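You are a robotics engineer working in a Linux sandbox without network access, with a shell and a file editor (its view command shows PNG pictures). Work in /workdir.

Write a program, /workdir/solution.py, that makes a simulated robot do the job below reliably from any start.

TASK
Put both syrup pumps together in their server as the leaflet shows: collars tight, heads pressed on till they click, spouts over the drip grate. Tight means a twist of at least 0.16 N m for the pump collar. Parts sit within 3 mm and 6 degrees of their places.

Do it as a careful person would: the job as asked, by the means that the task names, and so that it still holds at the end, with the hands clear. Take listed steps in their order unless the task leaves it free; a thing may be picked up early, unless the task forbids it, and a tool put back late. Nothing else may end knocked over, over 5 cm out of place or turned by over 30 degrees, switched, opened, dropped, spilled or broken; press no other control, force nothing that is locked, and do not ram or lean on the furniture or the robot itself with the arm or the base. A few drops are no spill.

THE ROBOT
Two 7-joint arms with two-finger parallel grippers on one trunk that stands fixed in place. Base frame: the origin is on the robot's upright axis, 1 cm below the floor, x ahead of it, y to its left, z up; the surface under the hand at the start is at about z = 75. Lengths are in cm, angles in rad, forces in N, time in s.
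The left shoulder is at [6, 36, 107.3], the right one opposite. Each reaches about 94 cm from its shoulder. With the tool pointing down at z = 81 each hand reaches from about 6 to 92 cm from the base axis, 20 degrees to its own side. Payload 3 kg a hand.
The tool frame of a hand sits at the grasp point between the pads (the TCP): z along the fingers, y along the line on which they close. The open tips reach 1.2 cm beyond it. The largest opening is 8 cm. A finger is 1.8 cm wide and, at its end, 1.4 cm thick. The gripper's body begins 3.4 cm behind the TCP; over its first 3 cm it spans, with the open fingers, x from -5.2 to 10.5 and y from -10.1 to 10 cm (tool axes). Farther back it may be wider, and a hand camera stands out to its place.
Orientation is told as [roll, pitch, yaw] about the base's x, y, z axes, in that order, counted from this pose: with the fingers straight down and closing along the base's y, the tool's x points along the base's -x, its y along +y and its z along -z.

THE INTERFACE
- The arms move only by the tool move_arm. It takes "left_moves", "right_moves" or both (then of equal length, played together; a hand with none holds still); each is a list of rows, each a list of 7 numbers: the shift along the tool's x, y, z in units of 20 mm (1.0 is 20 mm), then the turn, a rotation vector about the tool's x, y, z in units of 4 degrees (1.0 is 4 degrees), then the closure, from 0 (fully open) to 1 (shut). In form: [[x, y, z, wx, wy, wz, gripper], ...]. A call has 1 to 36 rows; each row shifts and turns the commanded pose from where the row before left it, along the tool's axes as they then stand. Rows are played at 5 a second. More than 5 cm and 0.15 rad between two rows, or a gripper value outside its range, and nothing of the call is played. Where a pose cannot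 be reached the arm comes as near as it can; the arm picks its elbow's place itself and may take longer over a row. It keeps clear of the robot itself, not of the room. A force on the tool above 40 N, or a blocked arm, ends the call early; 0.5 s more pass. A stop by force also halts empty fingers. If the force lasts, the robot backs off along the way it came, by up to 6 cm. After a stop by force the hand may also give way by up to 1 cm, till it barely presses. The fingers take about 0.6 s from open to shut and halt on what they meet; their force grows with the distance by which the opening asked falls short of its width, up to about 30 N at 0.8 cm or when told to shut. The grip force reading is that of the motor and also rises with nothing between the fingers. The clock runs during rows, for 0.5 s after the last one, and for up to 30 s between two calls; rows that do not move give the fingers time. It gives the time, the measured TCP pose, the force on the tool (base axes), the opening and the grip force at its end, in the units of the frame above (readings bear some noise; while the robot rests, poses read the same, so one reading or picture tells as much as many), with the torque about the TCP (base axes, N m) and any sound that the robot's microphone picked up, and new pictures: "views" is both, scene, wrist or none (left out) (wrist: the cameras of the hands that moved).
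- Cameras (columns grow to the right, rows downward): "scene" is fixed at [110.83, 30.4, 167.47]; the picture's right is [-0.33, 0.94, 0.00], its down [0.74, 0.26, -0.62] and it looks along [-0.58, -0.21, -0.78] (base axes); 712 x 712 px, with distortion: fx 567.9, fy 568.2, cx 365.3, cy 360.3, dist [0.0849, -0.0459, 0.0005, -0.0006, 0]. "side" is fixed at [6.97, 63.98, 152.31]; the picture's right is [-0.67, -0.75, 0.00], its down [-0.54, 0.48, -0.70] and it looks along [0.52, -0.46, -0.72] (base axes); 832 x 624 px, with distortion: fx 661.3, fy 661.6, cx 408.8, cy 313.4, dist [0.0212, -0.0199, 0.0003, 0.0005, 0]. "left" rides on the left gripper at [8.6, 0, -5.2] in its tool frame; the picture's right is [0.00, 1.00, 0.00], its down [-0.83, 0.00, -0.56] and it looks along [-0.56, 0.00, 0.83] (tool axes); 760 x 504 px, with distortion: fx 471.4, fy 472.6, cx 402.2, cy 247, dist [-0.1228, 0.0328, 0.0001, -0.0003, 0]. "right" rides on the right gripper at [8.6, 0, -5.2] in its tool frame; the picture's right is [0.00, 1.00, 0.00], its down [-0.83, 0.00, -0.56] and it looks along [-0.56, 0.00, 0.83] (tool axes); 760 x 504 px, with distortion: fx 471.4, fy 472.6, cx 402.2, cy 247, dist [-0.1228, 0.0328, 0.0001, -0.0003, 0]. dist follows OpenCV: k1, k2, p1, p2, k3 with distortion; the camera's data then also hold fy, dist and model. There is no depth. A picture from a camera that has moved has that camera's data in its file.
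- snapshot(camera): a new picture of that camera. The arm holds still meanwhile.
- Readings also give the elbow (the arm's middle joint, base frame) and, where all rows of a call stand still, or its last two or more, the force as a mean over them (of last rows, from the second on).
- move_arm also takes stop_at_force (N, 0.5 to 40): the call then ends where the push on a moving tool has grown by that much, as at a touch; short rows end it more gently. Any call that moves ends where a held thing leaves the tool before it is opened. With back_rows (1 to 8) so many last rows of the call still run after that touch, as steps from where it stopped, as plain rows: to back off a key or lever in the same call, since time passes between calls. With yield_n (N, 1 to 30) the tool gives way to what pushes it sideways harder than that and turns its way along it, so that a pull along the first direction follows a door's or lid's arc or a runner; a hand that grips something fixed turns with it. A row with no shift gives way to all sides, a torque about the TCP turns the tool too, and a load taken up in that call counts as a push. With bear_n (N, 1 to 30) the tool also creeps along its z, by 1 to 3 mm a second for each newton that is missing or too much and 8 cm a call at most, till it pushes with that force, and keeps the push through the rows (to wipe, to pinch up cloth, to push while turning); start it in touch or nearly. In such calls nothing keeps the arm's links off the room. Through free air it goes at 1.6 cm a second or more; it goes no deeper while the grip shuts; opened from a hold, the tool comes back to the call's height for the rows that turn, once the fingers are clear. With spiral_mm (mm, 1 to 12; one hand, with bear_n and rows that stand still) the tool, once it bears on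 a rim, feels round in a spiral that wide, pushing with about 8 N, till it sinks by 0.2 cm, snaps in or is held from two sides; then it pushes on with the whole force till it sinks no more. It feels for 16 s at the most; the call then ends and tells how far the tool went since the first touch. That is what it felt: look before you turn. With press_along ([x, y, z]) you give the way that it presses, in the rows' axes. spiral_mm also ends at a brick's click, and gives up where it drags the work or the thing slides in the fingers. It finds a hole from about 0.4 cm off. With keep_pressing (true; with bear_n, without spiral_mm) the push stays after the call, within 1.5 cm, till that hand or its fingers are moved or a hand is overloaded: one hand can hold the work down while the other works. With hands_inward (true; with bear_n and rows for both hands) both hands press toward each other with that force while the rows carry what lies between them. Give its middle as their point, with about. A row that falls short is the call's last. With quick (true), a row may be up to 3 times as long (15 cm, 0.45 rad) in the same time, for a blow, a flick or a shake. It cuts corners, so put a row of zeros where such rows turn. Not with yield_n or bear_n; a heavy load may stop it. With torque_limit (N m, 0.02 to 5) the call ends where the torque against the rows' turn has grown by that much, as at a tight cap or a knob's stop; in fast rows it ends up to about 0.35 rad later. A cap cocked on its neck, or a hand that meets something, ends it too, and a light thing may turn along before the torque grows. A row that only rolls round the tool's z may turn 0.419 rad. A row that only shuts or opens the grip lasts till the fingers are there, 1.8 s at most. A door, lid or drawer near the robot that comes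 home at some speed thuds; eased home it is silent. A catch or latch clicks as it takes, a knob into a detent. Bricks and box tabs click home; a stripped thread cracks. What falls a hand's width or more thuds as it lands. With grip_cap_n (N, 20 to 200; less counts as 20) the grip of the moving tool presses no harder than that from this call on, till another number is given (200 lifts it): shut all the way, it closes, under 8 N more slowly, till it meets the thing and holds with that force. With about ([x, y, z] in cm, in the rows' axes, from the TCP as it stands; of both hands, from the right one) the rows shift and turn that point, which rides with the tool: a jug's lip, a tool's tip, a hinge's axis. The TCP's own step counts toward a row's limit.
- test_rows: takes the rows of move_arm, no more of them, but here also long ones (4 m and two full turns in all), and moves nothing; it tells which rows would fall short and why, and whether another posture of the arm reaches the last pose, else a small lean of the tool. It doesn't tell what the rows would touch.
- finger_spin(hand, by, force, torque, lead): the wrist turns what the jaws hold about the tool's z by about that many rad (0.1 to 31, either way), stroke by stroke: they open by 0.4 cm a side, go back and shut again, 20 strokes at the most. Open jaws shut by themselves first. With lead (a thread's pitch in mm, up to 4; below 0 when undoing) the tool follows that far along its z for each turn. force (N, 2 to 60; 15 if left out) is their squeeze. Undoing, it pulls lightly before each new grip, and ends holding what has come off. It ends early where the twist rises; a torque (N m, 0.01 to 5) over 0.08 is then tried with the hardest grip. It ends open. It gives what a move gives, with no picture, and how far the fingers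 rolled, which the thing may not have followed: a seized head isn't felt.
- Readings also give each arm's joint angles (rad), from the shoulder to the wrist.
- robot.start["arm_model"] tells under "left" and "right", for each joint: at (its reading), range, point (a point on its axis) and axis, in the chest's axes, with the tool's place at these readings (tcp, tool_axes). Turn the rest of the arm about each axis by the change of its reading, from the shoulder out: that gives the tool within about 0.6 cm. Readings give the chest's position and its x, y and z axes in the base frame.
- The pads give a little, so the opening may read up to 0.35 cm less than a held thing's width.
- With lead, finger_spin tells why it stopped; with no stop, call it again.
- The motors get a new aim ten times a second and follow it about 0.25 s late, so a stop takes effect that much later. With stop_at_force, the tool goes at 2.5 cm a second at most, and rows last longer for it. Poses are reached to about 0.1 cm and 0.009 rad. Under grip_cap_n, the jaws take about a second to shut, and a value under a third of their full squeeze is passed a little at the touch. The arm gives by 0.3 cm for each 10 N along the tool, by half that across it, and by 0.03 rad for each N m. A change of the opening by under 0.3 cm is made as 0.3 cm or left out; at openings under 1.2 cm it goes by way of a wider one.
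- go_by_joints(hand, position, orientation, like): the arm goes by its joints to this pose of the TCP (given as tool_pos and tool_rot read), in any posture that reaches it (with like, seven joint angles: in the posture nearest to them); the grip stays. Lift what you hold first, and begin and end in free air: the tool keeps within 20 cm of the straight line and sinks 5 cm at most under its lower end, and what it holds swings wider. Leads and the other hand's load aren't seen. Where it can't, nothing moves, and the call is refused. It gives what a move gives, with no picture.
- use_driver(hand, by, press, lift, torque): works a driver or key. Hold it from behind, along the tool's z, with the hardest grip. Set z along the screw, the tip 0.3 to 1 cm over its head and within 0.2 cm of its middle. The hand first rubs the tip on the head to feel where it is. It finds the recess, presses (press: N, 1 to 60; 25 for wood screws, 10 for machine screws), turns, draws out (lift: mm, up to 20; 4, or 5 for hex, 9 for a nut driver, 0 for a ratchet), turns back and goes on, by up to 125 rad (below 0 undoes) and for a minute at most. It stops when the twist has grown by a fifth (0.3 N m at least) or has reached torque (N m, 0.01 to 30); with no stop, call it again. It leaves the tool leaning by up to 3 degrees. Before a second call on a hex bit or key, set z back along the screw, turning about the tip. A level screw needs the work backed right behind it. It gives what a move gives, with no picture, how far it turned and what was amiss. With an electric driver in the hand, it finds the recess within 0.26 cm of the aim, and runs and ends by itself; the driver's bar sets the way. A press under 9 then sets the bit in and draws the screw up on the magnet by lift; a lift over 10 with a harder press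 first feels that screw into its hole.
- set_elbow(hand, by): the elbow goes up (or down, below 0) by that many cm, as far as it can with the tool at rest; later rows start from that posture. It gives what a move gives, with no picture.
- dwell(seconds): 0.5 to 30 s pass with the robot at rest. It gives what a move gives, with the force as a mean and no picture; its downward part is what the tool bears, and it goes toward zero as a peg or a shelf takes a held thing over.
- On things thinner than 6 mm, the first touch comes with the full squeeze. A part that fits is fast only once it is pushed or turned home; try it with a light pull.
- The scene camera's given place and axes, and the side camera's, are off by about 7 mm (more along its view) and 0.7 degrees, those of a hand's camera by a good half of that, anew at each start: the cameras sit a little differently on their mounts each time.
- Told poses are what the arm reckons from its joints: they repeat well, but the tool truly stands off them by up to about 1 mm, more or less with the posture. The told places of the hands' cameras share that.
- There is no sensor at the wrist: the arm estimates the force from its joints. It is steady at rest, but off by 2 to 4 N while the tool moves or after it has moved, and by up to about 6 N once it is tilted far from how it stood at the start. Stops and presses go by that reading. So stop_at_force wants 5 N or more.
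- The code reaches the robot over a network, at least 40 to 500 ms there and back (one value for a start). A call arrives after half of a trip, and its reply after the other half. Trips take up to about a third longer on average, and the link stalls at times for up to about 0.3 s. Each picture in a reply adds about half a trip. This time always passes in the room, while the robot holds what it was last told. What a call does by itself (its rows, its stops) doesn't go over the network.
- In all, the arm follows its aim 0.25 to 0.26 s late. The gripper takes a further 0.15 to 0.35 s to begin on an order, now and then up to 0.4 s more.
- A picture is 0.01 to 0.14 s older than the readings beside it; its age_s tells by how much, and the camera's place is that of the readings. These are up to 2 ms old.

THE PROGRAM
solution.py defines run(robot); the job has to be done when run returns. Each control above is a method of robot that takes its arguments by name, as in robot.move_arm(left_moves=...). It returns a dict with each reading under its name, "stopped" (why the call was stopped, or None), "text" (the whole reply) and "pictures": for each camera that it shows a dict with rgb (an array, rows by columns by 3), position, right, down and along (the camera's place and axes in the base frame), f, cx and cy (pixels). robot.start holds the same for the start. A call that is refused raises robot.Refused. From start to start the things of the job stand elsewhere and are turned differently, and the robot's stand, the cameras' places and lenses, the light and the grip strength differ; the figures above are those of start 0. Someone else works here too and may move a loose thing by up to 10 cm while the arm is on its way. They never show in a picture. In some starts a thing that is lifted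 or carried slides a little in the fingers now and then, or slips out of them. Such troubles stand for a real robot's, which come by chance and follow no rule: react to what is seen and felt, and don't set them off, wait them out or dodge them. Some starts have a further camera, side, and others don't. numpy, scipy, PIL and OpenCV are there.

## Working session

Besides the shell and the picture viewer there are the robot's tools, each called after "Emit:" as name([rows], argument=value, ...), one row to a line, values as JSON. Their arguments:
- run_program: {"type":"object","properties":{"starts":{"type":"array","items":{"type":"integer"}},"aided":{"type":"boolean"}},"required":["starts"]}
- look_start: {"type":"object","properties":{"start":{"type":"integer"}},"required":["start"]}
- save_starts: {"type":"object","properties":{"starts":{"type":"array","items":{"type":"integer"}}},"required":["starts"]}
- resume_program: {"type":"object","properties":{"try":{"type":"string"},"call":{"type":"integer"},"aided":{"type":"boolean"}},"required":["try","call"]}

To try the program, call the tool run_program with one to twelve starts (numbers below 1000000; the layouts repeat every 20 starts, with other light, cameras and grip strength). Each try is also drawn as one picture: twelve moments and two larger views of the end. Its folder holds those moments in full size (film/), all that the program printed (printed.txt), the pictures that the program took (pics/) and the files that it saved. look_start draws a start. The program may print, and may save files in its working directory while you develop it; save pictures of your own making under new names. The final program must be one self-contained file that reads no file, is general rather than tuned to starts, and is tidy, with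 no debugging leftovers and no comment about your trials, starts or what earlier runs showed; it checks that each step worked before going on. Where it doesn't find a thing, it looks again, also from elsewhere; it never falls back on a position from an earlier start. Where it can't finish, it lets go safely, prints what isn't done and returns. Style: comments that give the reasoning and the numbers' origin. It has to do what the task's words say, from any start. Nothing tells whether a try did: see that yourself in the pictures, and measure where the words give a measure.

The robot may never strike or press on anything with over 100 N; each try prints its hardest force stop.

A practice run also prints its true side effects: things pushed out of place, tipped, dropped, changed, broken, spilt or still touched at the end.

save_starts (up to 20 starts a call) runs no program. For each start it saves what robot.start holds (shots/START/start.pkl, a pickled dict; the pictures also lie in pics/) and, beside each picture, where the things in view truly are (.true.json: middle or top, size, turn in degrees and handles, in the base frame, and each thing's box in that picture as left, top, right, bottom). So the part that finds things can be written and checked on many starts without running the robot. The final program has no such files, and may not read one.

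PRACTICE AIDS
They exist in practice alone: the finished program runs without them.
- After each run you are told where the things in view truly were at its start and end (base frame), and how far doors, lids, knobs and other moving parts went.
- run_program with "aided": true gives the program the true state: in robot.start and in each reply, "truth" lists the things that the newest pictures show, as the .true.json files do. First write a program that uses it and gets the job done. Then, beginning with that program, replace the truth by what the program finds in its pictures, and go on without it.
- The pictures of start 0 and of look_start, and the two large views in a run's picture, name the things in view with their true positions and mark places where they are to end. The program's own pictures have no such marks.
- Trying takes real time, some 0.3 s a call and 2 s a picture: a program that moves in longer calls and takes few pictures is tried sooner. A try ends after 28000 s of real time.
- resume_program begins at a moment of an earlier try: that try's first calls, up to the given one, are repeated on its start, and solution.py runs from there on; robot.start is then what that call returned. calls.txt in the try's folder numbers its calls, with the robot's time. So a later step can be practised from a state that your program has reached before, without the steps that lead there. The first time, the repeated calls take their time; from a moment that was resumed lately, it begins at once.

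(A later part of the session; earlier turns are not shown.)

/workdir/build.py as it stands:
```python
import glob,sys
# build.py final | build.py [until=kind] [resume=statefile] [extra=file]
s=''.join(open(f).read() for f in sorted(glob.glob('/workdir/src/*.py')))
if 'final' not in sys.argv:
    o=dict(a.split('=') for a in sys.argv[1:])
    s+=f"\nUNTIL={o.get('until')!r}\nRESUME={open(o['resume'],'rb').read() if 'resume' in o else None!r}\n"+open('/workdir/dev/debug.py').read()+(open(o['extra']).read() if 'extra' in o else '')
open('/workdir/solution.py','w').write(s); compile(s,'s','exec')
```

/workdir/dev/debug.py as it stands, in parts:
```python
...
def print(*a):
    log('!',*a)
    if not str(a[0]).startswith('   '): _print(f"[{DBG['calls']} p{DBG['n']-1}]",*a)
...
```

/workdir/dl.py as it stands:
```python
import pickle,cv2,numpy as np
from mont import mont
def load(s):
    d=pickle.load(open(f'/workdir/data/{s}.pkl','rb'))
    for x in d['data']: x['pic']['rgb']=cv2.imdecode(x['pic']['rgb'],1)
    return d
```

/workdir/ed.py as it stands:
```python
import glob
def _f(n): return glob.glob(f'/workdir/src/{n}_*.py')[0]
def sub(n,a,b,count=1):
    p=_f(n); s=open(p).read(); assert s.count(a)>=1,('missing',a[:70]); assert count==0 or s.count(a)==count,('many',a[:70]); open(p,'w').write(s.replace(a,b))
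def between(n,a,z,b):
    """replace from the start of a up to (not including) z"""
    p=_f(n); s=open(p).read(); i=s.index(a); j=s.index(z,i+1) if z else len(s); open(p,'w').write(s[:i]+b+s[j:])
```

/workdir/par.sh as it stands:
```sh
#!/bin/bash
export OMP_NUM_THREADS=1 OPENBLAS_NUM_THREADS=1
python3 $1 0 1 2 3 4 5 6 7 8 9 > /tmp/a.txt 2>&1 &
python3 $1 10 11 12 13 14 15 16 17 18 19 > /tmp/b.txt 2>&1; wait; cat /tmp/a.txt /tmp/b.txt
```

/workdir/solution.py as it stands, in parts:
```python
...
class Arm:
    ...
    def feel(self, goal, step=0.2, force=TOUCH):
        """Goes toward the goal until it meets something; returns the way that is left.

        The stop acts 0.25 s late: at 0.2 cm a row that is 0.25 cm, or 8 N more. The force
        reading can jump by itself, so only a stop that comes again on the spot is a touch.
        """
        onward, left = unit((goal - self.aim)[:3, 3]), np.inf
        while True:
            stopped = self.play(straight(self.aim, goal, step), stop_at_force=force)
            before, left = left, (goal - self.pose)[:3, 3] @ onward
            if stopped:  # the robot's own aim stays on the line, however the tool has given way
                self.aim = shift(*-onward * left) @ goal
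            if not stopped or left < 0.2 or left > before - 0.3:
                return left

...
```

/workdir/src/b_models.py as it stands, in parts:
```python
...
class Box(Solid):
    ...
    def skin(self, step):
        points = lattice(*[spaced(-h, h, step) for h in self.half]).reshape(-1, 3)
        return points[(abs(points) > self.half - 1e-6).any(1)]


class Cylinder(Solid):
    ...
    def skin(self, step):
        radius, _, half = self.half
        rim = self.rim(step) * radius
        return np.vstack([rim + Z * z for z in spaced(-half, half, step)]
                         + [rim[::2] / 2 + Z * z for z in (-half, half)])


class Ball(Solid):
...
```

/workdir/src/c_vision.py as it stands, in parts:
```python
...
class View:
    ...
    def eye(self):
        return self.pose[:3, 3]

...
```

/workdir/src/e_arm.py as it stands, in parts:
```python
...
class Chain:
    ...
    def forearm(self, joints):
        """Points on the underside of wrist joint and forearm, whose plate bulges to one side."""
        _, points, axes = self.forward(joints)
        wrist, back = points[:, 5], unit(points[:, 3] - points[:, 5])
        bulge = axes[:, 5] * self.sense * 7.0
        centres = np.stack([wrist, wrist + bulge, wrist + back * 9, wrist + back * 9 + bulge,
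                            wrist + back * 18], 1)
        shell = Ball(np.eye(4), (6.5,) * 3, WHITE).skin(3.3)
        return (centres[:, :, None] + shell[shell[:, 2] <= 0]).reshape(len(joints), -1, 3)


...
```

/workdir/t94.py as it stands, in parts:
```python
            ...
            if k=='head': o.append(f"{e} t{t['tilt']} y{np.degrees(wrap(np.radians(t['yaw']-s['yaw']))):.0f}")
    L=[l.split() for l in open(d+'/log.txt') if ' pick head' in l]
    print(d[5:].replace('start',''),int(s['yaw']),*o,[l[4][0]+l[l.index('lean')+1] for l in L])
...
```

View /workdir/v/a.png

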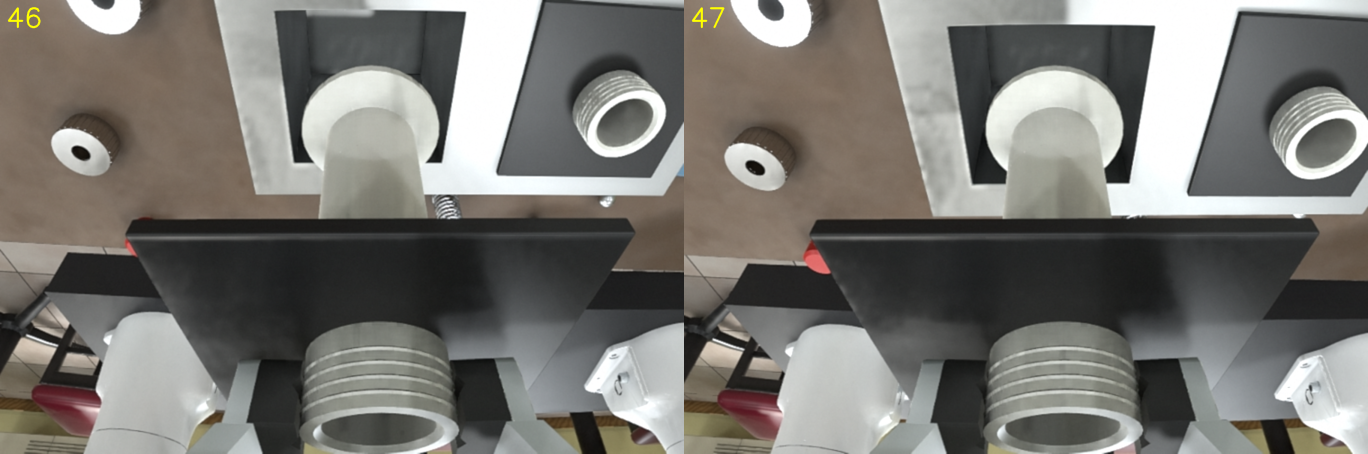

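```bash
cd /workdir && cat > e101.py <<'E'
from ed import *
sub('e','''        shell = Ball(np.eye(4), (6.5,) * 3, WHITE).skin(3.3)
''','''        shell = Ball(np.eye(4), (6.5,) * 3, WHITE).skin(1.3)  # no stem fits between its points
''')
E
python3 e101.py; (timeout 575 ./par.sh t10.py > data/t10_after.txt 2>&1; diff <(sed 's/ [0-9]* calls.*//' data/t10_before.txt) <(sed 's/ [0-9]* calls.*//' data/t10_after.txt) | cut -c1-200; grep -o '[0-9]* s$' data/t10_before.txt | tr '\n' ' '; echo; grep -o '[0-9]* s$' data/t10_after.txt | tr '\n' ' ')
```

```text
37 s 38 s 41 s 37 s 37 s 37 s 43 s 36 s 36 s 37 s 76 s 33 s 38 s 37 s 38 s 51 s 37 s 41 s 68 s 34 s 
43 s 42 s 48 s 43 s 41 s 43 s 52 s 43 s 42 s 41 s 95 s 36 s 47 s 43 s 44 s 62 s 43 s 48 s 86 s 40 s 
```

```bash
cd /workdir && grep -H "blocked" runs/0[2-6]*/log.txt | sed 's/runs\///; s/\/log.txt//' | sed -E 's/z [0-9.]+ off.*gap [0-9.]+//' | cut -c1-190 | tail -20
```

```text
052_start111:[35 p7]   . l  stop7   stopped in row 12 (left hand): the arm was blocked (forearm on something outside); the commanded pose is now the measured one 
060_start166:[624 p113]   . r  stop7   stopped in row 11 (right hand): the arm was blocked (forearm on something outside); the commanded pose is now the measured one 
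060_start166:[625 p113]   . r  stop7   stopped in row 3 (right hand): the arm was blocked (forearm on something outside); the commanded pose is now the measured one 
060_start166:[636 p115]   . r  stop7   stopped in row 12 (right hand): the arm was blocked (forearm on something outside); the commanded pose is now the measured one 
060_start166:[637 p115]   . r  stop7   stopped in row 4 (right hand): the arm was blocked (forearm on something outside); the commanded pose is now the measured one 
```

```bash
cd /workdir && cat > e102.py <<'E'
from ed import *
sub('e','''            if not stopped or left < 0.2 or left > before - 0.3:
''','''            if not stopped or "blocked" in stopped or left < 0.2 or left > before - 0.3:
''')
E
python3 e102.py; python3 build.py; grep -c "" solution.py
```

```text
2548
```

Emit:
run_program(starts=[169,170,172,173,174,175,176,177,178,179], aided=true)

```text
start 169: the program ran to its end; ended at 1411 s after 725 calls; force stops 0; side effects: none; picture: runs/061_start169/film.png
truly, at the start (base frame, cm): syrup server middle [61.3, 14.4, 79.4], turned -92.0 degrees; drip grate middle [43.8, 14.4, 74.7], turned -92.0 degrees; pump barrel middle [78.0, 41.3, 79.6], turned -87.0 degrees; valve ball middle [65.5, -20.9, 75.4], turned 35.0 degrees; pump spring middle [51.1, -11.0, 76.1], turned -34.0 degrees; pump plunger middle [65.9, -1.8, 78.2], turned -131.0 degrees; pump barrel middle [63.1, 54.0, 79.6], turned -89.0 degrees; valve ball middle [67.0, -9.8, 75.4], turned -90.0 degrees; pump spring middle [52.5, -2.4, 76.1], turned -88.0 degrees; pump plunger middle [46.1, -6.6, 78.2], turned 26.0 degrees; pump collar middle [68.8, 33.7, 74.9], turned 89.0 degrees; pump head middle [46.5, 35.5, 75.2],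 turned 122.0 degrees; pump collar middle [58.8, 37.0, 74.9], turned -81.0 degrees; pump head middle [51.2, 46.0, 75.2], turned 108.0 degrees; drying board middle [63.7, -14.3, 74.8], turned -87.0 degrees
truly, at the end (base frame, cm): syrup server middle [61.4, 14.4, 79.4], turned -92.0 degrees; drip grate middle [55.4, 14.6, 75.6], turned 88.0 degrees; pump barrel middle [65.3, 19.9, 81.4], turned -3.0 degrees; valve ball middle [64.8, 8.6, 77.6], turned 37.0 degrees; pump spring middle [65.1, 19.9, 81.3], turned -41.0 degrees; pump plunger middle [64.8, 8.6, 87.9], turned -134.0 degrees; pump barrel middle [64.8, 8.7, 81.4], turned -93.0 degrees; valve ball middle [65.3, 19.8, 77.6], turned -67.0 degrees; pump spring middle [64.8, 8.7, 81.3], turned -90.0 degrees; pump plunger middle [65.2, 19.9, 87.9], turned 24.0 degrees; pump collar middle [65.3, 19.9, 86.6], turned 88.0 degrees; pump head middle [60.6, 8.8, 92.4], turned -92.0 degrees; pump collar middle [64.8, 8.7, 86.6], turned -85.0 degrees; pump head middle [61.1, 20.0, 92.4], turned -92.0 degrees
truly, parts that move: breakfast box right front ear turns from 90 (shut) to 0 (open) degrees: -0 at the start, -0 to -0 on the way, -0 at the end; breakfast box inner wall turns from 90 (shut) to 0 (open) degrees: 0 at the start, 0 to 0 on the way, 0 at the end
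[285 p61] spring: the spring is no longer between the fingers
[720 p116] Both pumps are put together.

start 170: the program ran to its end; ended at 1481 s after 714 calls; force stops 0; side effects: none; picture: runs/061_start170/film.png
truly, at the start (base frame, cm): syrup server middle [51.0, 3.9, 79.0], turned -112.0 degrees; drip grate middle [28.1, 2.2, 74.3], turned -80.0 degrees; pump barrel middle [51.1, 32.7, 79.2], turned -4.0 degrees; valve ball middle [60.6, -19.0, 74.2], turned 66.0 degrees; pump spring middle [50.3, -15.0, 76.5], turned 145.0 degrees; pump plunger middle [63.7, -24.0, 77.8], turned -119.0 degrees; pump barrel middle [56.6, 46.3, 79.2], turned -156.0 degrees; valve ball middle [65.5, -14.7, 74.2], turned 0.0 degrees; pump spring middle [43.2, -26.0, 76.5], turned 15.0 degrees; pump plunger middle [28.2, -21.2, 77.8], turned 4.0 degrees; pump collar middle [29.7, 17.9, 74.5], turned -134.0 degrees; pump head middle [34.7, 29.7, 74.8], turned -167.0 degrees; pump collar middle [36.1, 48.4, 74.5], turned 2.0 degrees; pump head middle [26.9, 44.6, 74.8], turned -1.0 degrees; syrup pump leaflet middle [78.3, -12.4, 86.7], turned -91.0 degrees; drying board middle [46.5, -21.2, 74.4], turned -89.0 degrees
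truly, at the end (base frame, cm): syrup server middle [51.0, 3.9, 79.0], turned -112.0 degrees; drip grate middle [45.5, 6.2, 75.2], turned -112.0 degrees; pump barrel middle [52.3, -2.6, 81.0], turned -23.0 degrees; valve ball middle [56.4, 7.7, 77.2], turned 60.0 degrees; pump spring middle [52.3, -2.7, 80.9], turned 135.0 degrees; pump plunger middle [56.5, 7.7, 87.5], turned -130.0 degrees; pump barrel middle [56.5, 7.7, 81.0], turned -113.0 degrees; valve ball middle [52.2, -2.7, 77.2], turned -53.0 degrees; pump spring middle [56.5, 7.7, 80.9], turned 7.0 degrees; pump plunger middle [52.3, -2.6, 87.5], turned -4.0 degrees; pump collar middle [56.5, 7.7, 86.2], turned -143.0 degrees; pump head middle [52.6, 9.2, 92.0], turned -111.0 degrees; pump collar middle [52.3, -2.6, 86.2], turned -5.0 degrees; pump head middle [48.4, -1.1, 92.0], turned -112.0 degrees; breakfast box right front ear middle [33.5, -70.1, 73.6], turned to -0.0 degrees (shut 90.0, open 0.0); breakfast box right side middle [33.7, -81.8, 73.6], turned to 0.0 degrees (shut 90.0, open 0.0)
truly, parts that move: breakfast box right front ear turns from 90 (shut) to 0 (open) degrees: -0 at the start, -0 to -0 on the way, -0 at the end; breakfast box front wall turns from 90 (shut) to 0 (open) degrees: -0 at the start, -0 to -0 on the way, -0 at the end; breakfast box right side turns from 90 (shut) to 0 (open) degrees: 0 at the start, 0 to 0 on the way, 0 at the end
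[710 p111] Both pumps are put together.

start 172: the program ran to its end; ended at 1226 s after 660 calls; force stops 0; side effects: none; picture: runs/061_start172/film.png
truly, at the start (base frame, cm): syrup server middle [52.7, 12.0, 80.0], turned -95.0 degrees; drip grate middle [34.7, 16.0, 75.3], turned -89.0 degrees; pump barrel middle [60.0, 33.9, 80.2], turned -86.0 degrees; valve ball middle [70.8, 5.9, 75.2], turned 118.0 degrees; pump spring middle [35.8, -12.4, 76.7], turned -119.0 degrees; pump plunger middle [56.8, -30.1, 78.8], turned 168.0 degrees; pump barrel middle [74.4, 45.0, 80.2], turned 138.0 degrees; valve ball middle [51.0, -26.7, 75.2], turned -73.0 degrees; pump spring middle [68.7, -12.6, 76.7], turned -66.0 degrees; pump plunger middle [72.9, 0.4, 78.8], turned 63.0 degrees; pump collar middle [69.3, 25.1, 75.5], turned -20.0 degrees; pump head middle [39.2, 34.0, 75.8], turned -152.0 degrees; pump collar middle [62.0, 51.1, 75.5], turned -168.0 degrees; pump head middle [37.7, 52.8, 75.8], turned -172.0 degrees; syrup pump leaflet middle [87.4, -11.7, 87.7], turned -90.0 degrees; drying board middle [53.8, -14.8, 75.4], turned -90.0 degrees
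truly, at the end (base frame, cm): syrup server middle [52.7, 12.0, 80.0], turned -95.0 degrees; drip grate middle [46.8, 12.5, 76.2], turned -95.0 degrees; pump barrel middle [56.0, 6.1, 82.0], turned -96.0 degrees; pump spring middle [56.9, 17.2, 81.9], turned -123.0 degrees; pump plunger middle [55.9, 6.2, 88.5], turned 164.0 degrees; pump barrel middle [56.9, 17.3, 82.0], turned 84.0 degrees; valve ball middle [56.9, 17.3, 78.2], turned -68.0 degrees; pump spring middle [56.0, 6.1, 81.9], turned -42.0 degrees; pump plunger middle [56.9, 17.3, 88.5], turned 57.0 degrees; pump collar middle [56.0, 6.1, 87.2], turned -25.0 degrees; pump head middle [52.7, 17.7, 93.1], turned -95.0 degrees; pump collar middle [56.9, 17.3, 87.2], turned -173.0 degrees; pump head middle [51.8, 6.4, 93.1], turned -94.0 degrees; breakfast box right side middle [39.6, -75.1, 74.6], turned to 0.0 degrees (shut 90.0, open 0.0); breakfast box right front ear middle [39.6, -63.3, 74.6], turned to -0.0 degrees (shut 90.0, open 0.0); breakfast box right back ear middle [39.6, -86.6, 74.6], turned to 0.0 degrees (shut 90.0, open 0.0)
truly, parts that move: breakfast box inner wall turns from 90 (shut) to 0 (open) degrees: 0 at the start, 0 to 0 on the way, 0 at the end; breakfast box right side turns from 90 (shut) to 0 (open) degrees: 0 at the start, 0 to 0 on the way, 0 at the end; breakfast box right front ear turns from 90 (shut) to 0 (open) degrees: -0 at the start, -0 to -0 on the way, -0 at the end; breakfast box wall top turns from 90 (shut) to 0 (open) degrees: -0 at the start, -0 to -0 on the way, -0 at the end; breakfast box left front ear turns from 90 (shut) to 0 (open) degrees: -0 at the start, -0 to -0 on the way, -0 at the end; breakfast box right back ear turns from 90 (shut) to 0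 (open) degrees: 0 at the start, 0 to 0 on the way, 0 at the end
[656 p108] Both pumps are put together.

start 173: the program ran to its end; ended at 1336 s after 682 calls; force stops 0; side effects: none; picture: runs/061_start173/film.png
truly, at the start (base frame, cm): syrup server middle [46.6, 10.2, 78.9], turned -90.0 degrees; drip grate middle [27.4, 8.8, 74.2], turned -88.0 degrees; pump barrel middle [67.3, 25.5, 79.1], turned 28.0 degrees; valve ball middle [61.6, -14.5, 74.1], turned -57.0 degrees; pump spring middle [34.6, -9.0, 75.6], turned -53.0 degrees; pump plunger middle [61.9, -22.2, 77.7], turned 75.0 degrees; pump barrel middle [50.2, 38.5, 79.1], turned -56.0 degrees; valve ball middle [28.4, -23.9, 74.1], turned 155.0 degrees; pump spring middle [62.1, 0.2, 75.6], turned -123.0 degrees; pump plunger middle [28.2, -9.1, 77.7], turned 112.0 degrees; pump collar middle [54.4, 49.9, 74.4], turned -95.0 degrees; pump head middle [27.4, 31.9, 74.7], turned 6.0 degrees; pump collar middle [38.9, 32.9, 74.4], turned 63.0 degrees; pump head middle [28.9, 44.3, 74.7], turned 112.0 degrees; drying board middle [46.5, -20.4, 74.3], turned -88.0 degrees; syrup pump leaflet middle [78.9, -15.6, 86.6], turned -90.0 degrees
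truly, at the end (base frame, cm): syrup server middle [46.6, 10.2, 78.9], turned -90.0 degrees; drip grate middle [40.8, 10.3, 75.1], turned -91.0 degrees; pump barrel middle [50.4, 15.8, 80.9], turned -1.0 degrees; valve ball middle [50.4, 15.7, 77.1], turned -96.0 degrees; pump spring middle [50.3, 15.8, 80.8], turned -54.0 degrees; pump plunger middle [50.4, 15.8, 87.4], turned 102.0 degrees; pump barrel middle [50.3, 4.6, 80.9], turned -91.0 degrees; valve ball middle [50.4, 4.6, 77.1], turned 159.0 degrees; pump spring middle [50.3, 4.5, 80.8], turned -125.0 degrees; pump plunger middle [50.3, 4.6, 87.4], turned 108.0 degrees; pump collar middle [50.4, 15.8, 86.1], turned -94.0 degrees; pump head middle [46.1, 4.6, 91.9], turned -90.0 degrees; pump collar middle [50.3, 4.6, 86.1], turned 61.0 degrees; pump head middle [46.3, 15.8, 91.9], turned -90.0 degrees; breakfast box right front ear middle [33.8, -69.3, 73.5], turned to -0.0 degrees (shut 90.0, open 0.0); breakfast box right side middle [34.2, -81.1, 73.5], turned to 0.0 degrees (shut 90.0, open 0.0)
truly, parts that move: breakfast box inner wall turns from 90 (shut) to 0 (open) degrees: 0 at the start, 0 to 0 on the way, 0 at the end; breakfast box right front ear turns from 90 (shut) to 0 (open) degrees: -0 at the start, -0 to -0 on the way, -0 at the end; breakfast box right side turns from 90 (shut) to 0 (open) degrees: 0 at the start, 0 to 0 on the way, 0 at the end; breakfast box front wall turns from 90 (shut) to 0 (open) degrees: -0 at the start, -0 to -0 on the way, -0 at the end
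[678 p108] Both pumps are put together.

start 174: the program ran to its end; ended at 1218 s after 685 calls; force stops 0; side effects: none; picture: runs/061_start174/film.png
truly, at the start (base frame, cm): syrup server middle [54.6, 6.3, 78.7], turned -84.0 degrees; drip grate middle [38.2, 5.8, 74.0], turned -86.0 degrees; pump barrel middle [74.7, 33.7, 78.9], turned 161.0 degrees; valve ball middle [42.9, -13.1, 73.9], turned -13.0 degrees; pump spring middle [73.6, -7.4, 75.4], turned -4.0 degrees; pump plunger middle [70.7, -29.4, 77.5], turned -109.0 degrees; pump barrel middle [58.7, 45.3, 78.9], turned 26.0 degrees; valve ball middle [59.2, -32.4, 73.9], turned 13.0 degrees; pump spring middle [41.4, -8.5, 75.4], turned 147.0 degrees; pump plunger middle [69.7, 4.9, 77.5], turned -169.0 degrees; pump collar middle [42.4, 51.8, 74.2], turned -177.0 degrees; pump head middle [38.6, 27.9, 74.5], turned -43.0 degrees; pump collar middle [56.3, 34.9, 74.2], turned -84.0 degrees; pump head middle [41.6, 40.1, 74.5], turned 92.0 degrees; drying board middle [59.0, -19.4, 74.1], turned -86.0 degrees
truly, at the end (base frame, cm): syrup server middle [54.6, 6.3, 78.7], turned -84.0 degrees; drip grate middle [48.7, 5.6, 74.9], turned -84.0 degrees; pump barrel middle [58.9, 1.1, 80.7], turned -175.0 degrees; valve ball middle [57.8, 12.2, 76.9], turned 0.0 degrees; pump spring middle [57.7, 12.2, 80.6], turned 1.0 degrees; pump plunger middle [57.7, 12.2, 87.2], turned -74.0 degrees; pump barrel middle [57.7, 12.2, 80.7], turned 5.0 degrees; valve ball middle [58.9, 1.2, 76.9], turned 23.0 degrees; pump spring middle [58.9, 1.1, 80.6], turned 153.0 degrees; pump plunger middle [58.9, 1.1, 87.2], turned -163.0 degrees; pump collar middle [58.9, 1.1, 85.9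], turned -172.0 degrees; pump head middle [53.5, 11.8, 91.7], turned -84.0 degrees; pump collar middle [57.7, 12.2, 85.9], turned -79.0 degrees; pump head middle [54.7, 0.6, 91.7], turned -84.0 degrees
truly, parts that move: breakfast box right front ear turns from 90 (shut) to 0 (open) degrees: -0 at the start, -0 to -0 on the way, -0 at the end; breakfast box wall top turns from 90 (shut) to 0 (open) degrees: -0 at the start, -0 to -0 on the way, -0 at the end; breakfast box inner wall turns from 90 (shut) to 0 (open) degrees: 0 at the start, 0 to 0 on the way, 0 at the end
[681 p111] Both pumps are put together.

start 175: the program ran to its end; ended at 1645 s after 831 calls; force stops 0; side effects: none; picture: runs/061_start175/film.png
truly, at the start (base frame, cm): syrup server middle [58.7, 4.1, 78.6], turned -111.0 degrees; drip grate middle [35.3, 0.0, 73.9], turned -89.0 degrees; pump barrel middle [49.6, 40.4, 78.8], turned -8.0 degrees; valve ball middle [31.4, -31.9, 73.8], turned 161.0 degrees; pump spring middle [48.5, -11.6, 74.1], turned 175.0 degrees; pump plunger middle [59.8, -16.1, 78.2], turned -65.0 degrees; pump barrel middle [70.0, 25.4, 78.8], turned -79.0 degrees; valve ball middle [66.4, -14.0, 73.8], turned -127.0 degrees; pump spring middle [61.4, -35.8, 74.1], turned -172.0 degrees; pump plunger middle [37.9, -15.1, 77.4], turned 29.0 degrees; pump collar middle [52.0, 29.4, 74.1], turned 25.0 degrees; pump head middle [39.8, 29.0, 74.4], turned 74.0 degrees; pump collar middle [60.1, 30.5, 74.1], turned 166.0 degrees; pump head middle [48.8, 49.8, 74.4], turned 85.0 degrees; drying board middle [52.1, -23.2, 74.0], turned -92.0 degrees; syrup pump leaflet middle [83.1, -22.9, 86.3], turned -98.0 degrees
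truly, at the end (base frame, cm): syrup server middle [58.8, 4.1, 78.6], turned -111.0 degrees; drip grate middle [53.2, 6.2, 74.8], turned 69.0 degrees; pump barrel middle [60.2, -2.5, 80.6], turned -22.0 degrees; valve ball middle [60.2, -2.4, 76.9], turned 160.0 degrees; pump spring middle [60.2, -2.4, 80.5], turned 83.0 degrees; pump plunger middle [64.2, 8.0, 87.2], turned -41.0 degrees; pump barrel middle [64.2, 8.0, 80.6], turned -112.0 degrees; valve ball middle [64.2, 7.9, 76.9], turned -138.0 degrees; pump spring middle [64.2, 8.1, 80.5], turned -49.0 degrees; pump plunger middle [60.2, -2.4, 87.1], turned 22.0 degrees; pump collar middle [60.2, -2.5, 85.8], turned 32.0 degrees; pump head middle [56.3, -0.8, 91.6], turned -112.0 degrees; pump collar middle [64.2, 8.0, 85.8], turned 152.0 degrees; pump head middle [60.4, 9.5, 91.7], turned -111.0 degrees; breakfast box right front ear middle [34.9, -70.0, 73.2], turned to -0.0 degrees (shut 90.0, open 0.0); breakfast box right side middle [34.0, -81.7, 73.2], turned to 0.0 degrees (shut 90.0, open 0.0)
truly, parts that move: breakfast box right front ear turns from 90 (shut) to 0 (open) degrees: -0 at the start, -0 to -0 on the way, -0 at the end; breakfast box right side turns from 90 (shut) to 0 (open) degrees: 0 at the start, 0 to 0 on the way, 0 at the end; breakfast box inner wall turns from 90 (shut) to 0 (open) degrees: 0 at the start, 0 to 0 on the way, 0 at the end
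[98 p29] grate: the barrel is no longer between the fingers
[342 p71] spring: the spring can't be brought to its place in this grip
[466 p89] collar: the collar is no longer between the fingers
[791 p123] head: the head does not click on, and has to be put on anew
[827 p131] Both pumps are put together.

start 176: the program ran to its end; ended at 1296 s after 733 calls; force stops 0; side effects: none; picture: runs/061_start176/film.png
truly, at the start (base frame, cm): syrup server middle [53.3, -0.7, 78.9], turned -91.0 degrees; drip grate middle [33.6, -12.2, 74.2], turned 92.0 degrees; pump barrel middle [75.9, 8.7, 79.1], turned 10.0 degrees; valve ball middle [59.3, -25.9, 74.9], turned 9.0 degrees; pump spring middle [67.6, 0.0, 75.6], turned 22.0 degrees; pump plunger middle [53.1, -16.2, 77.7], turned 171.0 degrees; pump barrel middle [81.4, 23.3, 79.1], turned -174.0 degrees; valve ball middle [40.8, -30.6, 74.1], turned 37.0 degrees; pump spring middle [47.1, -45.0, 75.6], turned -54.0 degrees; pump plunger middle [44.8, -15.8, 77.7], turned -20.0 degrees; pump collar middle [51.7, 19.1, 74.4], turned 144.0 degrees; pump head middle [41.4, 23.7, 74.7], turned 49.0 degrees; pump collar middle [39.3, 40.4, 74.4], turned 144.0 degrees; pump head middle [60.1, 33.0, 74.7], turned 100.0 degrees; syrup pump leaflet middle [81.8, -23.4, 86.6], turned -88.0 degrees; drying board middle [54.3, -29.6, 74.3], turned -98.0 degrees
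truly, at the end (base frame, cm): syrup server middle [53.3, -0.6, 78.9], turned -91.0 degrees; drip grate middle [47.4, -0.6, 75.1], turned 89.0 degrees; pump barrel middle [57.1, 4.9, 80.9], turned -2.0 degrees; valve ball middle [56.9, -6.2, 77.1], turned 16.0 degrees; pump spring middle [56.8, -6.3, 80.8], turned 26.0 degrees; pump plunger middle [56.8, -6.3, 87.4], turned 168.0 degrees; pump barrel middle [56.9, -6.3, 80.9], turned 178.0 degrees; valve ball middle [57.1, 4.9, 77.1], turned 75.0 degrees; pump spring middle [57.1, 4.9, 80.8], turned -59.0 degrees; pump plunger middle [57.1, 4.9, 87.4], turned -21.0 degrees; pump collar middle [57.1, 4.9, 86.1], turned 147.0 degrees; pump head middle [52.9, 5.0, 91.9], turned -91.0 degrees; pump collar middle [56.9, -6.3, 86.1], turned 144.0 degrees; pump head middle [52.7, -6.2, 91.9], turned -91.0 degrees; breakfast box right front ear middle [33.1, -76.4, 73.5], turned to -0.0 degrees (shut 90.0, open 0.0); applesauce cup middle [38.6, -59.2, 75.0], turned -95.0 degrees
truly, parts that move: breakfast box right front ear turns from 90 (shut) to 0 (open) degrees: -0 at the start, -0 to -0 on the way, -0 at the end
[387 p78] collar: the collar is no longer between the fingers
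[729 p113] Both pumps are put together.

start 177: the program ran to its end; ended at 1371 s after 748 calls; force stops 0; side effects: none; picture: runs/061_start177/film.png
truly, at the start (base frame, cm): syrup server middle [56.1, 0.2, 79.5], turned -99.0 degrees; drip grate middle [33.7, -7.1, 74.8], turned 81.0 degrees; pump barrel middle [66.7, 20.2, 79.7], turned -138.0 degrees; valve ball middle [28.2, -29.6, 74.7], turned -26.0 degrees; pump spring middle [55.0, -16.6, 76.2], turned 84.0 degrees; pump plunger middle [42.5, -12.3, 74.9], turned -10.0 degrees; pump barrel middle [64.9, 35.1, 79.7], turned -123.0 degrees; valve ball middle [40.1, -9.9, 74.7], turned 69.0 degrees; pump spring middle [29.0, -25.8, 76.2], turned 1.0 degrees; pump plunger middle [63.2, -26.8, 78.3], turned 58.0 degrees; pump collar middle [43.3, 20.4, 75.0], turned 83.0 degrees; pump head middle [38.9, 33.9, 75.3], turned -179.0 degrees; pump collar middle [51.3, 25.7, 75.0], turned -165.0 degrees; pump head middle [54.5, 37.6, 75.3], turned 170.0 degrees; drying board middle [47.0, -29.4, 74.9], turned -101.0 degrees; syrup pump leaflet middle [81.4, -23.0, 87.2], turned -91.0 degrees
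truly, at the end (base frame, cm): syrup server middle [56.1, 0.2, 79.5], turned -99.0 degrees; drip grate middle [50.4, 1.1, 75.7], turned 81.0 degrees; pump barrel middle [60.7, 5.1, 81.5], turned -100.0 degrees; valve ball middle [59.0, -6.0, 77.7], turned -18.0 degrees; pump spring middle [60.6, 5.2, 81.4], turned 93.0 degrees; pump plunger middle [58.9, -5.9, 88.0], turned -7.0 degrees; pump barrel middle [58.9, -5.9, 81.5], turned -100.0 degrees; valve ball middle [60.8, 5.1, 77.7], turned 83.0 degrees; pump spring middle [58.9, -6.1, 81.4], turned 6.0 degrees; pump plunger middle [60.7, 5.1, 88.0], turned 61.0 degrees; pump collar middle [58.9, -5.9, 86.7], turned 86.0 degrees; pump head middle [56.6, 5.7, 92.5], turned -98.0 degrees; pump collar middle [60.7, 5.1, 86.7], turned -160.0 degrees; pump head middle [54.7, -5.3, 92.5], turned -98.0 degrees; breakfast box right front ear middle [30.9, -76.8, 74.1], turned to -0.0 degrees (shut 90.0, open 0.0); applesauce cup middle [36.4, -59.6, 75.6], turned -95.0 degrees
truly, parts that move: breakfast box right front ear turns from 90 (shut) to 0 (open) degrees: -0 at the start, -0 to -0 on the way, -0 at the end; breakfast box inner wall turns from 90 (shut) to 0 (open) degrees: 0 at the start, 0 to 0 on the way, 0 at the end
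[373 p77] plunger: the plunger was put down to be taken anew
[744 p114] Both pumps are put together.

start 178: the program ran to its end; ended at 1401 s after 718 calls; force stops 0; side effects: none; picture: runs/061_start178/film.png
truly, at the start (base frame, cm): syrup server middle [58.0, -2.7, 79.3], turned 177.0 degrees; drip grate middle [35.7, 0.2, 74.6], turned -94.0 degrees; pump barrel middle [61.8, 14.6, 79.5], turned 71.0 degrees; valve ball middle [27.2, 1.7, 74.5], turned 22.0 degrees; pump spring middle [49.4, -21.9, 76.0], turned 36.0 degrees; pump plunger middle [56.5, -42.8, 78.9], turned 15.0 degrees; pump barrel middle [61.8, 33.9, 79.5], turned -10.0 degrees; valve ball middle [55.2, -34.9, 75.3], turned 74.0 degrees; pump spring middle [29.9, -14.4, 76.0], turned 91.0 degrees; pump plunger middle [65.1, -22.1, 78.1], turned 41.0 degrees; pump collar middle [51.8, 21.8, 74.8], turned -93.0 degrees; pump head middle [36.4, 18.0, 75.1], turned -169.0 degrees; pump collar middle [40.9, 28.5, 74.8], turned 26.0 degrees; pump head middle [75.4, 12.4, 75.1], turned 79.0 degrees; syrup pump leaflet middle [78.7, -37.8, 87.0], turned -91.0 degrees; drying board middle [49.3, -34.7, 74.7], turned -91.0 degrees
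truly, at the end (base frame, cm): syrup server middle [58.0, -2.6, 79.3], turned 177.0 degrees; drip grate middle [58.3, 3.2, 75.5], turned -3.0 degrees; pump barrel middle [63.4, -6.6, 81.3], turned 86.0 degrees; valve ball middle [63.5, -6.6, 77.5], turned 20.0 degrees; pump spring middle [63.3, -6.6, 81.2], turned 67.0 degrees; pump plunger middle [52.2, -6.1, 87.8], turned 27.0 degrees; pump barrel middle [52.2, -6.1, 81.3], turned -3.0 degrees; valve ball middle [52.3, -6.0, 77.5], turned 63.0 degrees; pump spring middle [52.3, -6.1, 81.2], turned 89.0 degrees; pump plunger middle [63.4, -6.5, 87.8], turned 36.0 degrees; pump collar middle [63.4, -6.6, 86.5], turned -97.0 degrees; pump head middle [52.4, -1.9, 92.3], turned 177.0 degrees; pump collar middle [52.2, -6.1, 86.5], turned 22.0 degrees; pump head middle [63.6, -2.3, 92.3], turned 178.0 degrees; applesauce cup middle [37.1, -63.9, 75.4], turned -94.0 degrees; breakfast box right front ear middle [31.9, -81.2, 73.9], turned to -0.0 degrees (shut 90.0, open 0.0)
truly, parts that move: breakfast box right front ear turns from 90 (shut) to 0 (open) degrees: -0 at the start, -0 to -0 on the way, -0 at the end
[135 p35] barrel: the collar is not seen where it was
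[714 p112] Both pumps are put together.

start 179: the program ran to its end; ended at 1329 s after 698 calls; force stops 0; side effects: none; picture: runs/061_start179/film.png
truly, at the start (base frame, cm): syrup server middle [53.4, 11.4, 79.6], turned 175.0 degrees; drip grate middle [34.9, 6.6, 74.9], turned 93.0 degrees; pump barrel middle [64.4, 30.3, 79.8], turned -80.0 degrees; valve ball middle [35.0, -6.8, 74.8], turned -104.0 degrees; pump spring middle [36.8, -18.8, 76.2], turned -138.0 degrees; pump plunger middle [63.8, -4.1, 78.4], turned -82.0 degrees; pump barrel middle [43.2, 51.6, 79.8], turned 4.0 degrees; valve ball middle [42.3, -7.1, 74.8], turned 89.0 degrees; pump spring middle [48.9, -7.6, 76.2], turned -111.0 degrees; pump plunger middle [49.1, -18.6, 79.2], turned 107.0 degrees; pump collar middle [65.6, 48.7, 75.1], turned -159.0 degrees; pump head middle [32.6, 28.2, 75.3], turned 47.0 degrees; pump collar middle [53.0, 34.2, 75.1], turned -75.0 degrees; pump head middle [31.4, 44.3, 75.3], turned 169.0 degrees; drying board middle [51.5, -21.0, 75.0], turned -89.0 degrees
truly, at the end (base frame, cm): syrup server middle [53.4, 11.4, 79.6], turned 175.0 degrees; drip grate middle [54.0, 17.2, 75.8], turned -5.0 degrees; pump barrel middle [58.7, 7.2, 81.6], turned -96.0 degrees; valve ball middle [58.6, 7.2, 77.8], turned 68.0 degrees; pump spring middle [58.6, 7.2, 81.4], turned -144.0 degrees; pump plunger middle [47.5, 8.2, 88.1], turned -89.0 degrees; pump barrel middle [47.5, 8.2, 81.6], turned -6.0 degrees; valve ball middle [47.6, 8.2, 77.8], turned 90.0 degrees; pump spring middle [47.5, 8.2, 81.4], turned -118.0 degrees; pump plunger middle [58.7, 7.2, 88.1], turned 100.0 degrees; pump collar middle [58.7, 7.2,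 86.7], turned -160.0 degrees; pump head middle [59.2, 11.3, 92.6], turned 174.0 degrees; pump collar middle [47.5, 8.2, 86.7], turned -81.0 degrees; pump head middle [47.8, 12.3, 92.6], turned 176.0 degrees; breakfast box right front ear middle [37.0, -66.4, 74.1], turned to -0.0 degrees (shut 90.0, open 0.0); breakfast box right side middle [37.4, -78.1, 74.1], turned to 0.0 degrees (shut 90.0, open 0.0)
truly, parts that move: breakfast box right front ear turns from 90 (shut) to 0 (open) degrees: -0 at the start, -0 to -0 on the way, -0 at the end; breakfast box right side turns from 90 (shut) to 0 (open) degrees: 0 at the start, 0 to 0 on the way, 0 at the end; breakfast box inner wall turns from 90 (shut) to 0 (open) degrees: 0 at the start, 0 to 0 on the way, 0 at the end; breakfast box wall top turns from 90 (shut) to 0 (open) degrees: -0 at the start, -0 to -0 on the way, -0 at the end; breakfast box left front ear turns from 90 (shut) to 0 (open) degrees: -0 at the start, -0 to -0 on the way, -0 at the end
[694 p113] Both pumps are put together.
```

```bash
cd /workdir; python3 t94.py 061 | cut -c1-150; cat > t103.py <<'E'
from lib import *
import os
seen={}
for f in sorted(glob.glob('runs/061_start172/p*.pkl')):
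    x=pickle.load(open(f,'rb'))
    for t in x['truth']:
        if 'ball' in t['name']: seen[tuple(np.round(t['centre']))]=(os.path.basename(f),t['centre'])
for v in seen.values(): print(v)
E
python3 t103.py
```

```text
061_169 -92 [ 0.02 -0.1  -0.  ] t1 y0 [ 0.01  0.   -0.  ] t1 y0 ['l0.2', 'r0.0']
061_170 -112 [ 0.09 -0.    0.  ] t0 y1 [ 0.01 -0.04  0.  ] t1 y0 ['r0.0', 'l0.4']
061_172 -95 [-0.08  0.    0.1 ] t1 y0 [0.06 0.09 0.1 ] t1 y1 ['r0.0', 'l0.2']
061_173 -90 [ 0. -0.  0.] t0 y0 [-0.   0.2  0. ] t1 y0 ['l0.6', 'l0.8']
061_174 -84 [ 0.02 -0.02  0.  ] t1 y0 [0.08 0.   0.  ] t1 y0 ['r0.0', 'l0.2']
061_175 -111 [-0.13 -0.08  0.  ] t1 y-1 [-0.01  0.06  0.1 ] t0 y0 ['l0.2', 'r0.2', 'r0.5']
061_176 -91 [0.01 0.   0.  ] t1 y0 [ 0.01 -0.    0.  ] t1 y0 ['r0.0', 'l0.2']
061_177 -99 [0.09 0.13 0.  ] t0 y1 [ 0.05 -0.02  0.  ] t0 y1 ['r0.0', 'l0.2']
061_178 177 [0.03 0.09 0.  ] t1 y0 [ 0.02 -0.09  0.  ] t0 y1 ['l0.0', 'r0.2']
061_179 175 [-0.19  0.09  0.  ] t0 y-1 [0.06 0.09 0.  ] t2 y1 ['l0.4', 'l0.4']
grate 10 [-0.    0.01 -0.  ] [0.07 0.08 0.  ] [0.1  0.12 0.13 0.14] 0
barrel 20 [0.   0.01 0.  ] [0.03 0.05 0.  ] [0.1  0.1  0.1  0.11] 0
ball 20 [0.02 0.02 0.01] [0.07 0.08 0.03] [0.14 0.15 0.16 0.18] 162
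spring 20 [ 0.02 -0.01  0.04] [0.06 0.07 0.03] [0.13 0.14 0.2  0.2 ] 180
plunger 20 [-0.   -0.01  0.01] [0.04 0.06 0.02] [0.1  0.11 0.12 0.13] 1
collar 20 [0.   0.01 0.04] [0.03 0.05 0.03] [0.11 0.11 0.11 0.12] 0
head 20 [0.01 0.02 0.02] [0.07 0.08 0.04] [0.15 0.16 0.2  0.21] 2
('p053.pkl', [70.8, 5.9, 75.2])
('p048.pkl', [51.0, -26.7, 75.2])
('p049.pkl', [56.7, 17.3, 91.3])
('p050.pkl', [56.8, 17.3, 89.8])
('p108.pkl', [56.9, 17.3, 78.2])
('p054.pkl', [55.9, 6.2, 91.2])
('p055.pkl', [56.1, 6.1, 89.8])
('p108.pkl', [56.0, 6.0, 78.2])
```

```bash
cd /workdir && grep -B24 -A14 "does not click" runs/061_start175/log.txt | grep -v ' q3 ' | cut -c1-160
```

```text
[742 p116] inspect head [0.03 0.04 0.23] [ 0.    0.   -0.01] [ 0.08  0.02 -0.04] a-0.8 t1/0 [17.26 20.26]
[742 p116] ===== head (5.6, 3.7) 1477.6
[742 p116] pick head right [35.77 30.11 72.94] lean 0.2 
[756 p118]   . r  stop7 z 1.92 off [ 0.03  0.07 -0.03] F [0.4 0.3 1.2] gap 4.7   
[757 p118]   . r  grip200 z 1.95 off [ 0.03  0.08 -0.  ] F [0.3 0.4 1.2] gap 3.35   
[757 p118] picked head [-0.09  0.06  0.08] a0.3 t1/0 27.0
[757 p118] way head (46, [3, 3, 16, 17, 17, 17, 17, 16, 16, 17, 21, 21])
[765 p119] server [ 0.11 -0.05  0.04] a-0.3 t0/0 [ 0.11 -0.02  0.06] a-0.3 t0/0 0.78
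[765 p119] load head None [ 0.01 -0.57 -0.3 ] a7.9 t4/0 -> [-0.5  -0.09  0.16] a0.6 t4/0
[768 p120] server [ 0.14 -0.03  0.03] a-0.3 t0/0 [ 0.12 -0.01  0.06] a-0.3 t0/0 0.87
[768 p120] load head None [-0.49 -0.13  0.2 ] a1.4 t4/0 -> [-0.5  -0.13  0.22] a1.4 t4/0
[770 p120]   . r  stop7 z 20.45 off [ 0.06 -0.02  1.04] F [1.7 1.2 1.3] gap 3.31  STOP 10/12 
[771 p120]   . r  stop7 z 20.44 off [ 0.1  -0.01  1.03] F [ 2.4  1.3 -0.1] gap 3.31  STOP 4 /6 
[772 p120]   . r  bear29 z 19.48 off [ 0.06  0.09 -0.96] F [-4.1 -3.3 29.9] gap 3.33   
[773 p120]   . r  bear4 z 19.49 off [ 0.01  0.04 -0.95] F [2.3 1.5 3.9] gap 3.33   
[779 p121] server [ 0.13 -0.03  0.06] a-0.3 t0/0 [0.1  0.   0.08] a-0.3 t0/0 0.66
[781 p121]   . r  stop7 z 22.38 off [0.07 0.03 2.28] F [2.5 0.3 1.3] gap 0.0  STOP 17/25 
[782 p121]   . r  stop7 z 22.38 off [0.07 0.03 2.28] F [ 2.6 -0.3  1.4] gap 0.0  STOP 4 /12 
[783 p121]   . r  bear29 z 22.36 off [ 0.23  0.11 -0.02] F [ 1.3 -1.4 29. ] gap 0.0   
[784 p121]   . r  bear4 z 22.37 off [ 0.04  0.02 -0.01] F [3.2 1.2 4.6] gap 0.0   
[784 p121] press head 1.27
[791 p123] ! head: the head does not click on, and has to be put on anew
[792 p123] pick head right [60.25 -2.44 90.78] lean 0.5 
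[801 p125]   . r  stop7 z 19.45 off [0.   0.09 0.02] F [1.2 0.9 1.9] gap 4.7   
[802 p125]   . r  grip200 z 19.48 off [0.   0.09 0.05] F [1.1 0.9 1.9] gap 3.37   
[802 p125] picked head [ 0.04 -0.02  0.14] a0.7 t29/28 26.9
[802 p125] way head (7, [22, 22])
[805 p126] server [ 0.13 -0.01  0.06] a-0.3 t0/0 [0.09 0.01 0.08] a-0.3 t0/0 0.75
[805 p126] load head None [-0.01  0.06  0.21] a-0.2 t3/0 -> [-0.15 -0.03  0.07] a1.3 t3/0
[808 p127] server [ 0.13 -0.02  0.06] a-0.3 t0/0 [0.08 0.   0.09] a-0.3 t0/0 0.79
[808 p127] load head None [-0.11 -0.08  0.09] a0.9 t3/0 -> [-0.16 -0.1   0.09] a0.9 t3/0
[810 p127]   . r  stop7 z 19.56 off [0.02 0.05 0.75] F [1.6 0.7 2.1] gap 3.37  STOP 11/12 
[811 p127]   . r  stop7 z 19.47 off [0.08 0.06 0.66] F [2.9 0.6 1.3] gap 3.37  STOP 4 /4 
[812 p127]   . r  bear29 z 18.84 off [ 0.23  0.19 -0.63] F [ 1.  -1.4 28.5] gap 3.35 snap  
[813 p127]   . r  bear4 z 18.87 off [ 0.09  0.05 -0.6 ] F [2.9 0.6 4.3] gap 3.35   
[821 p129] server [0.05 0.11 0.06] a-0.4 t0/0 [0.02 0.11 0.08] a0.1 t0/0 0.7
```

```bash
cd /workdir && python3 build.py final && rm -rf src_bak10 && cp -r src src_bak10 && cp solution.py data/final_062.py && wc -l solution.py && awk 'length>100' solution.py | head; grep -n -i -E "truth|pickle|open\(|debug|trial|\bstart [0-9]|layout|earlier run|TODO|sleep" solution.py | cut -c1-140; diff solution.py data/final_058.py | grep -c '^<'; python3 -m pyflakes solution.py 2>&1 | head -5
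```

```text
2446 solution.py
5
python3.13: No module named pyflakes
```

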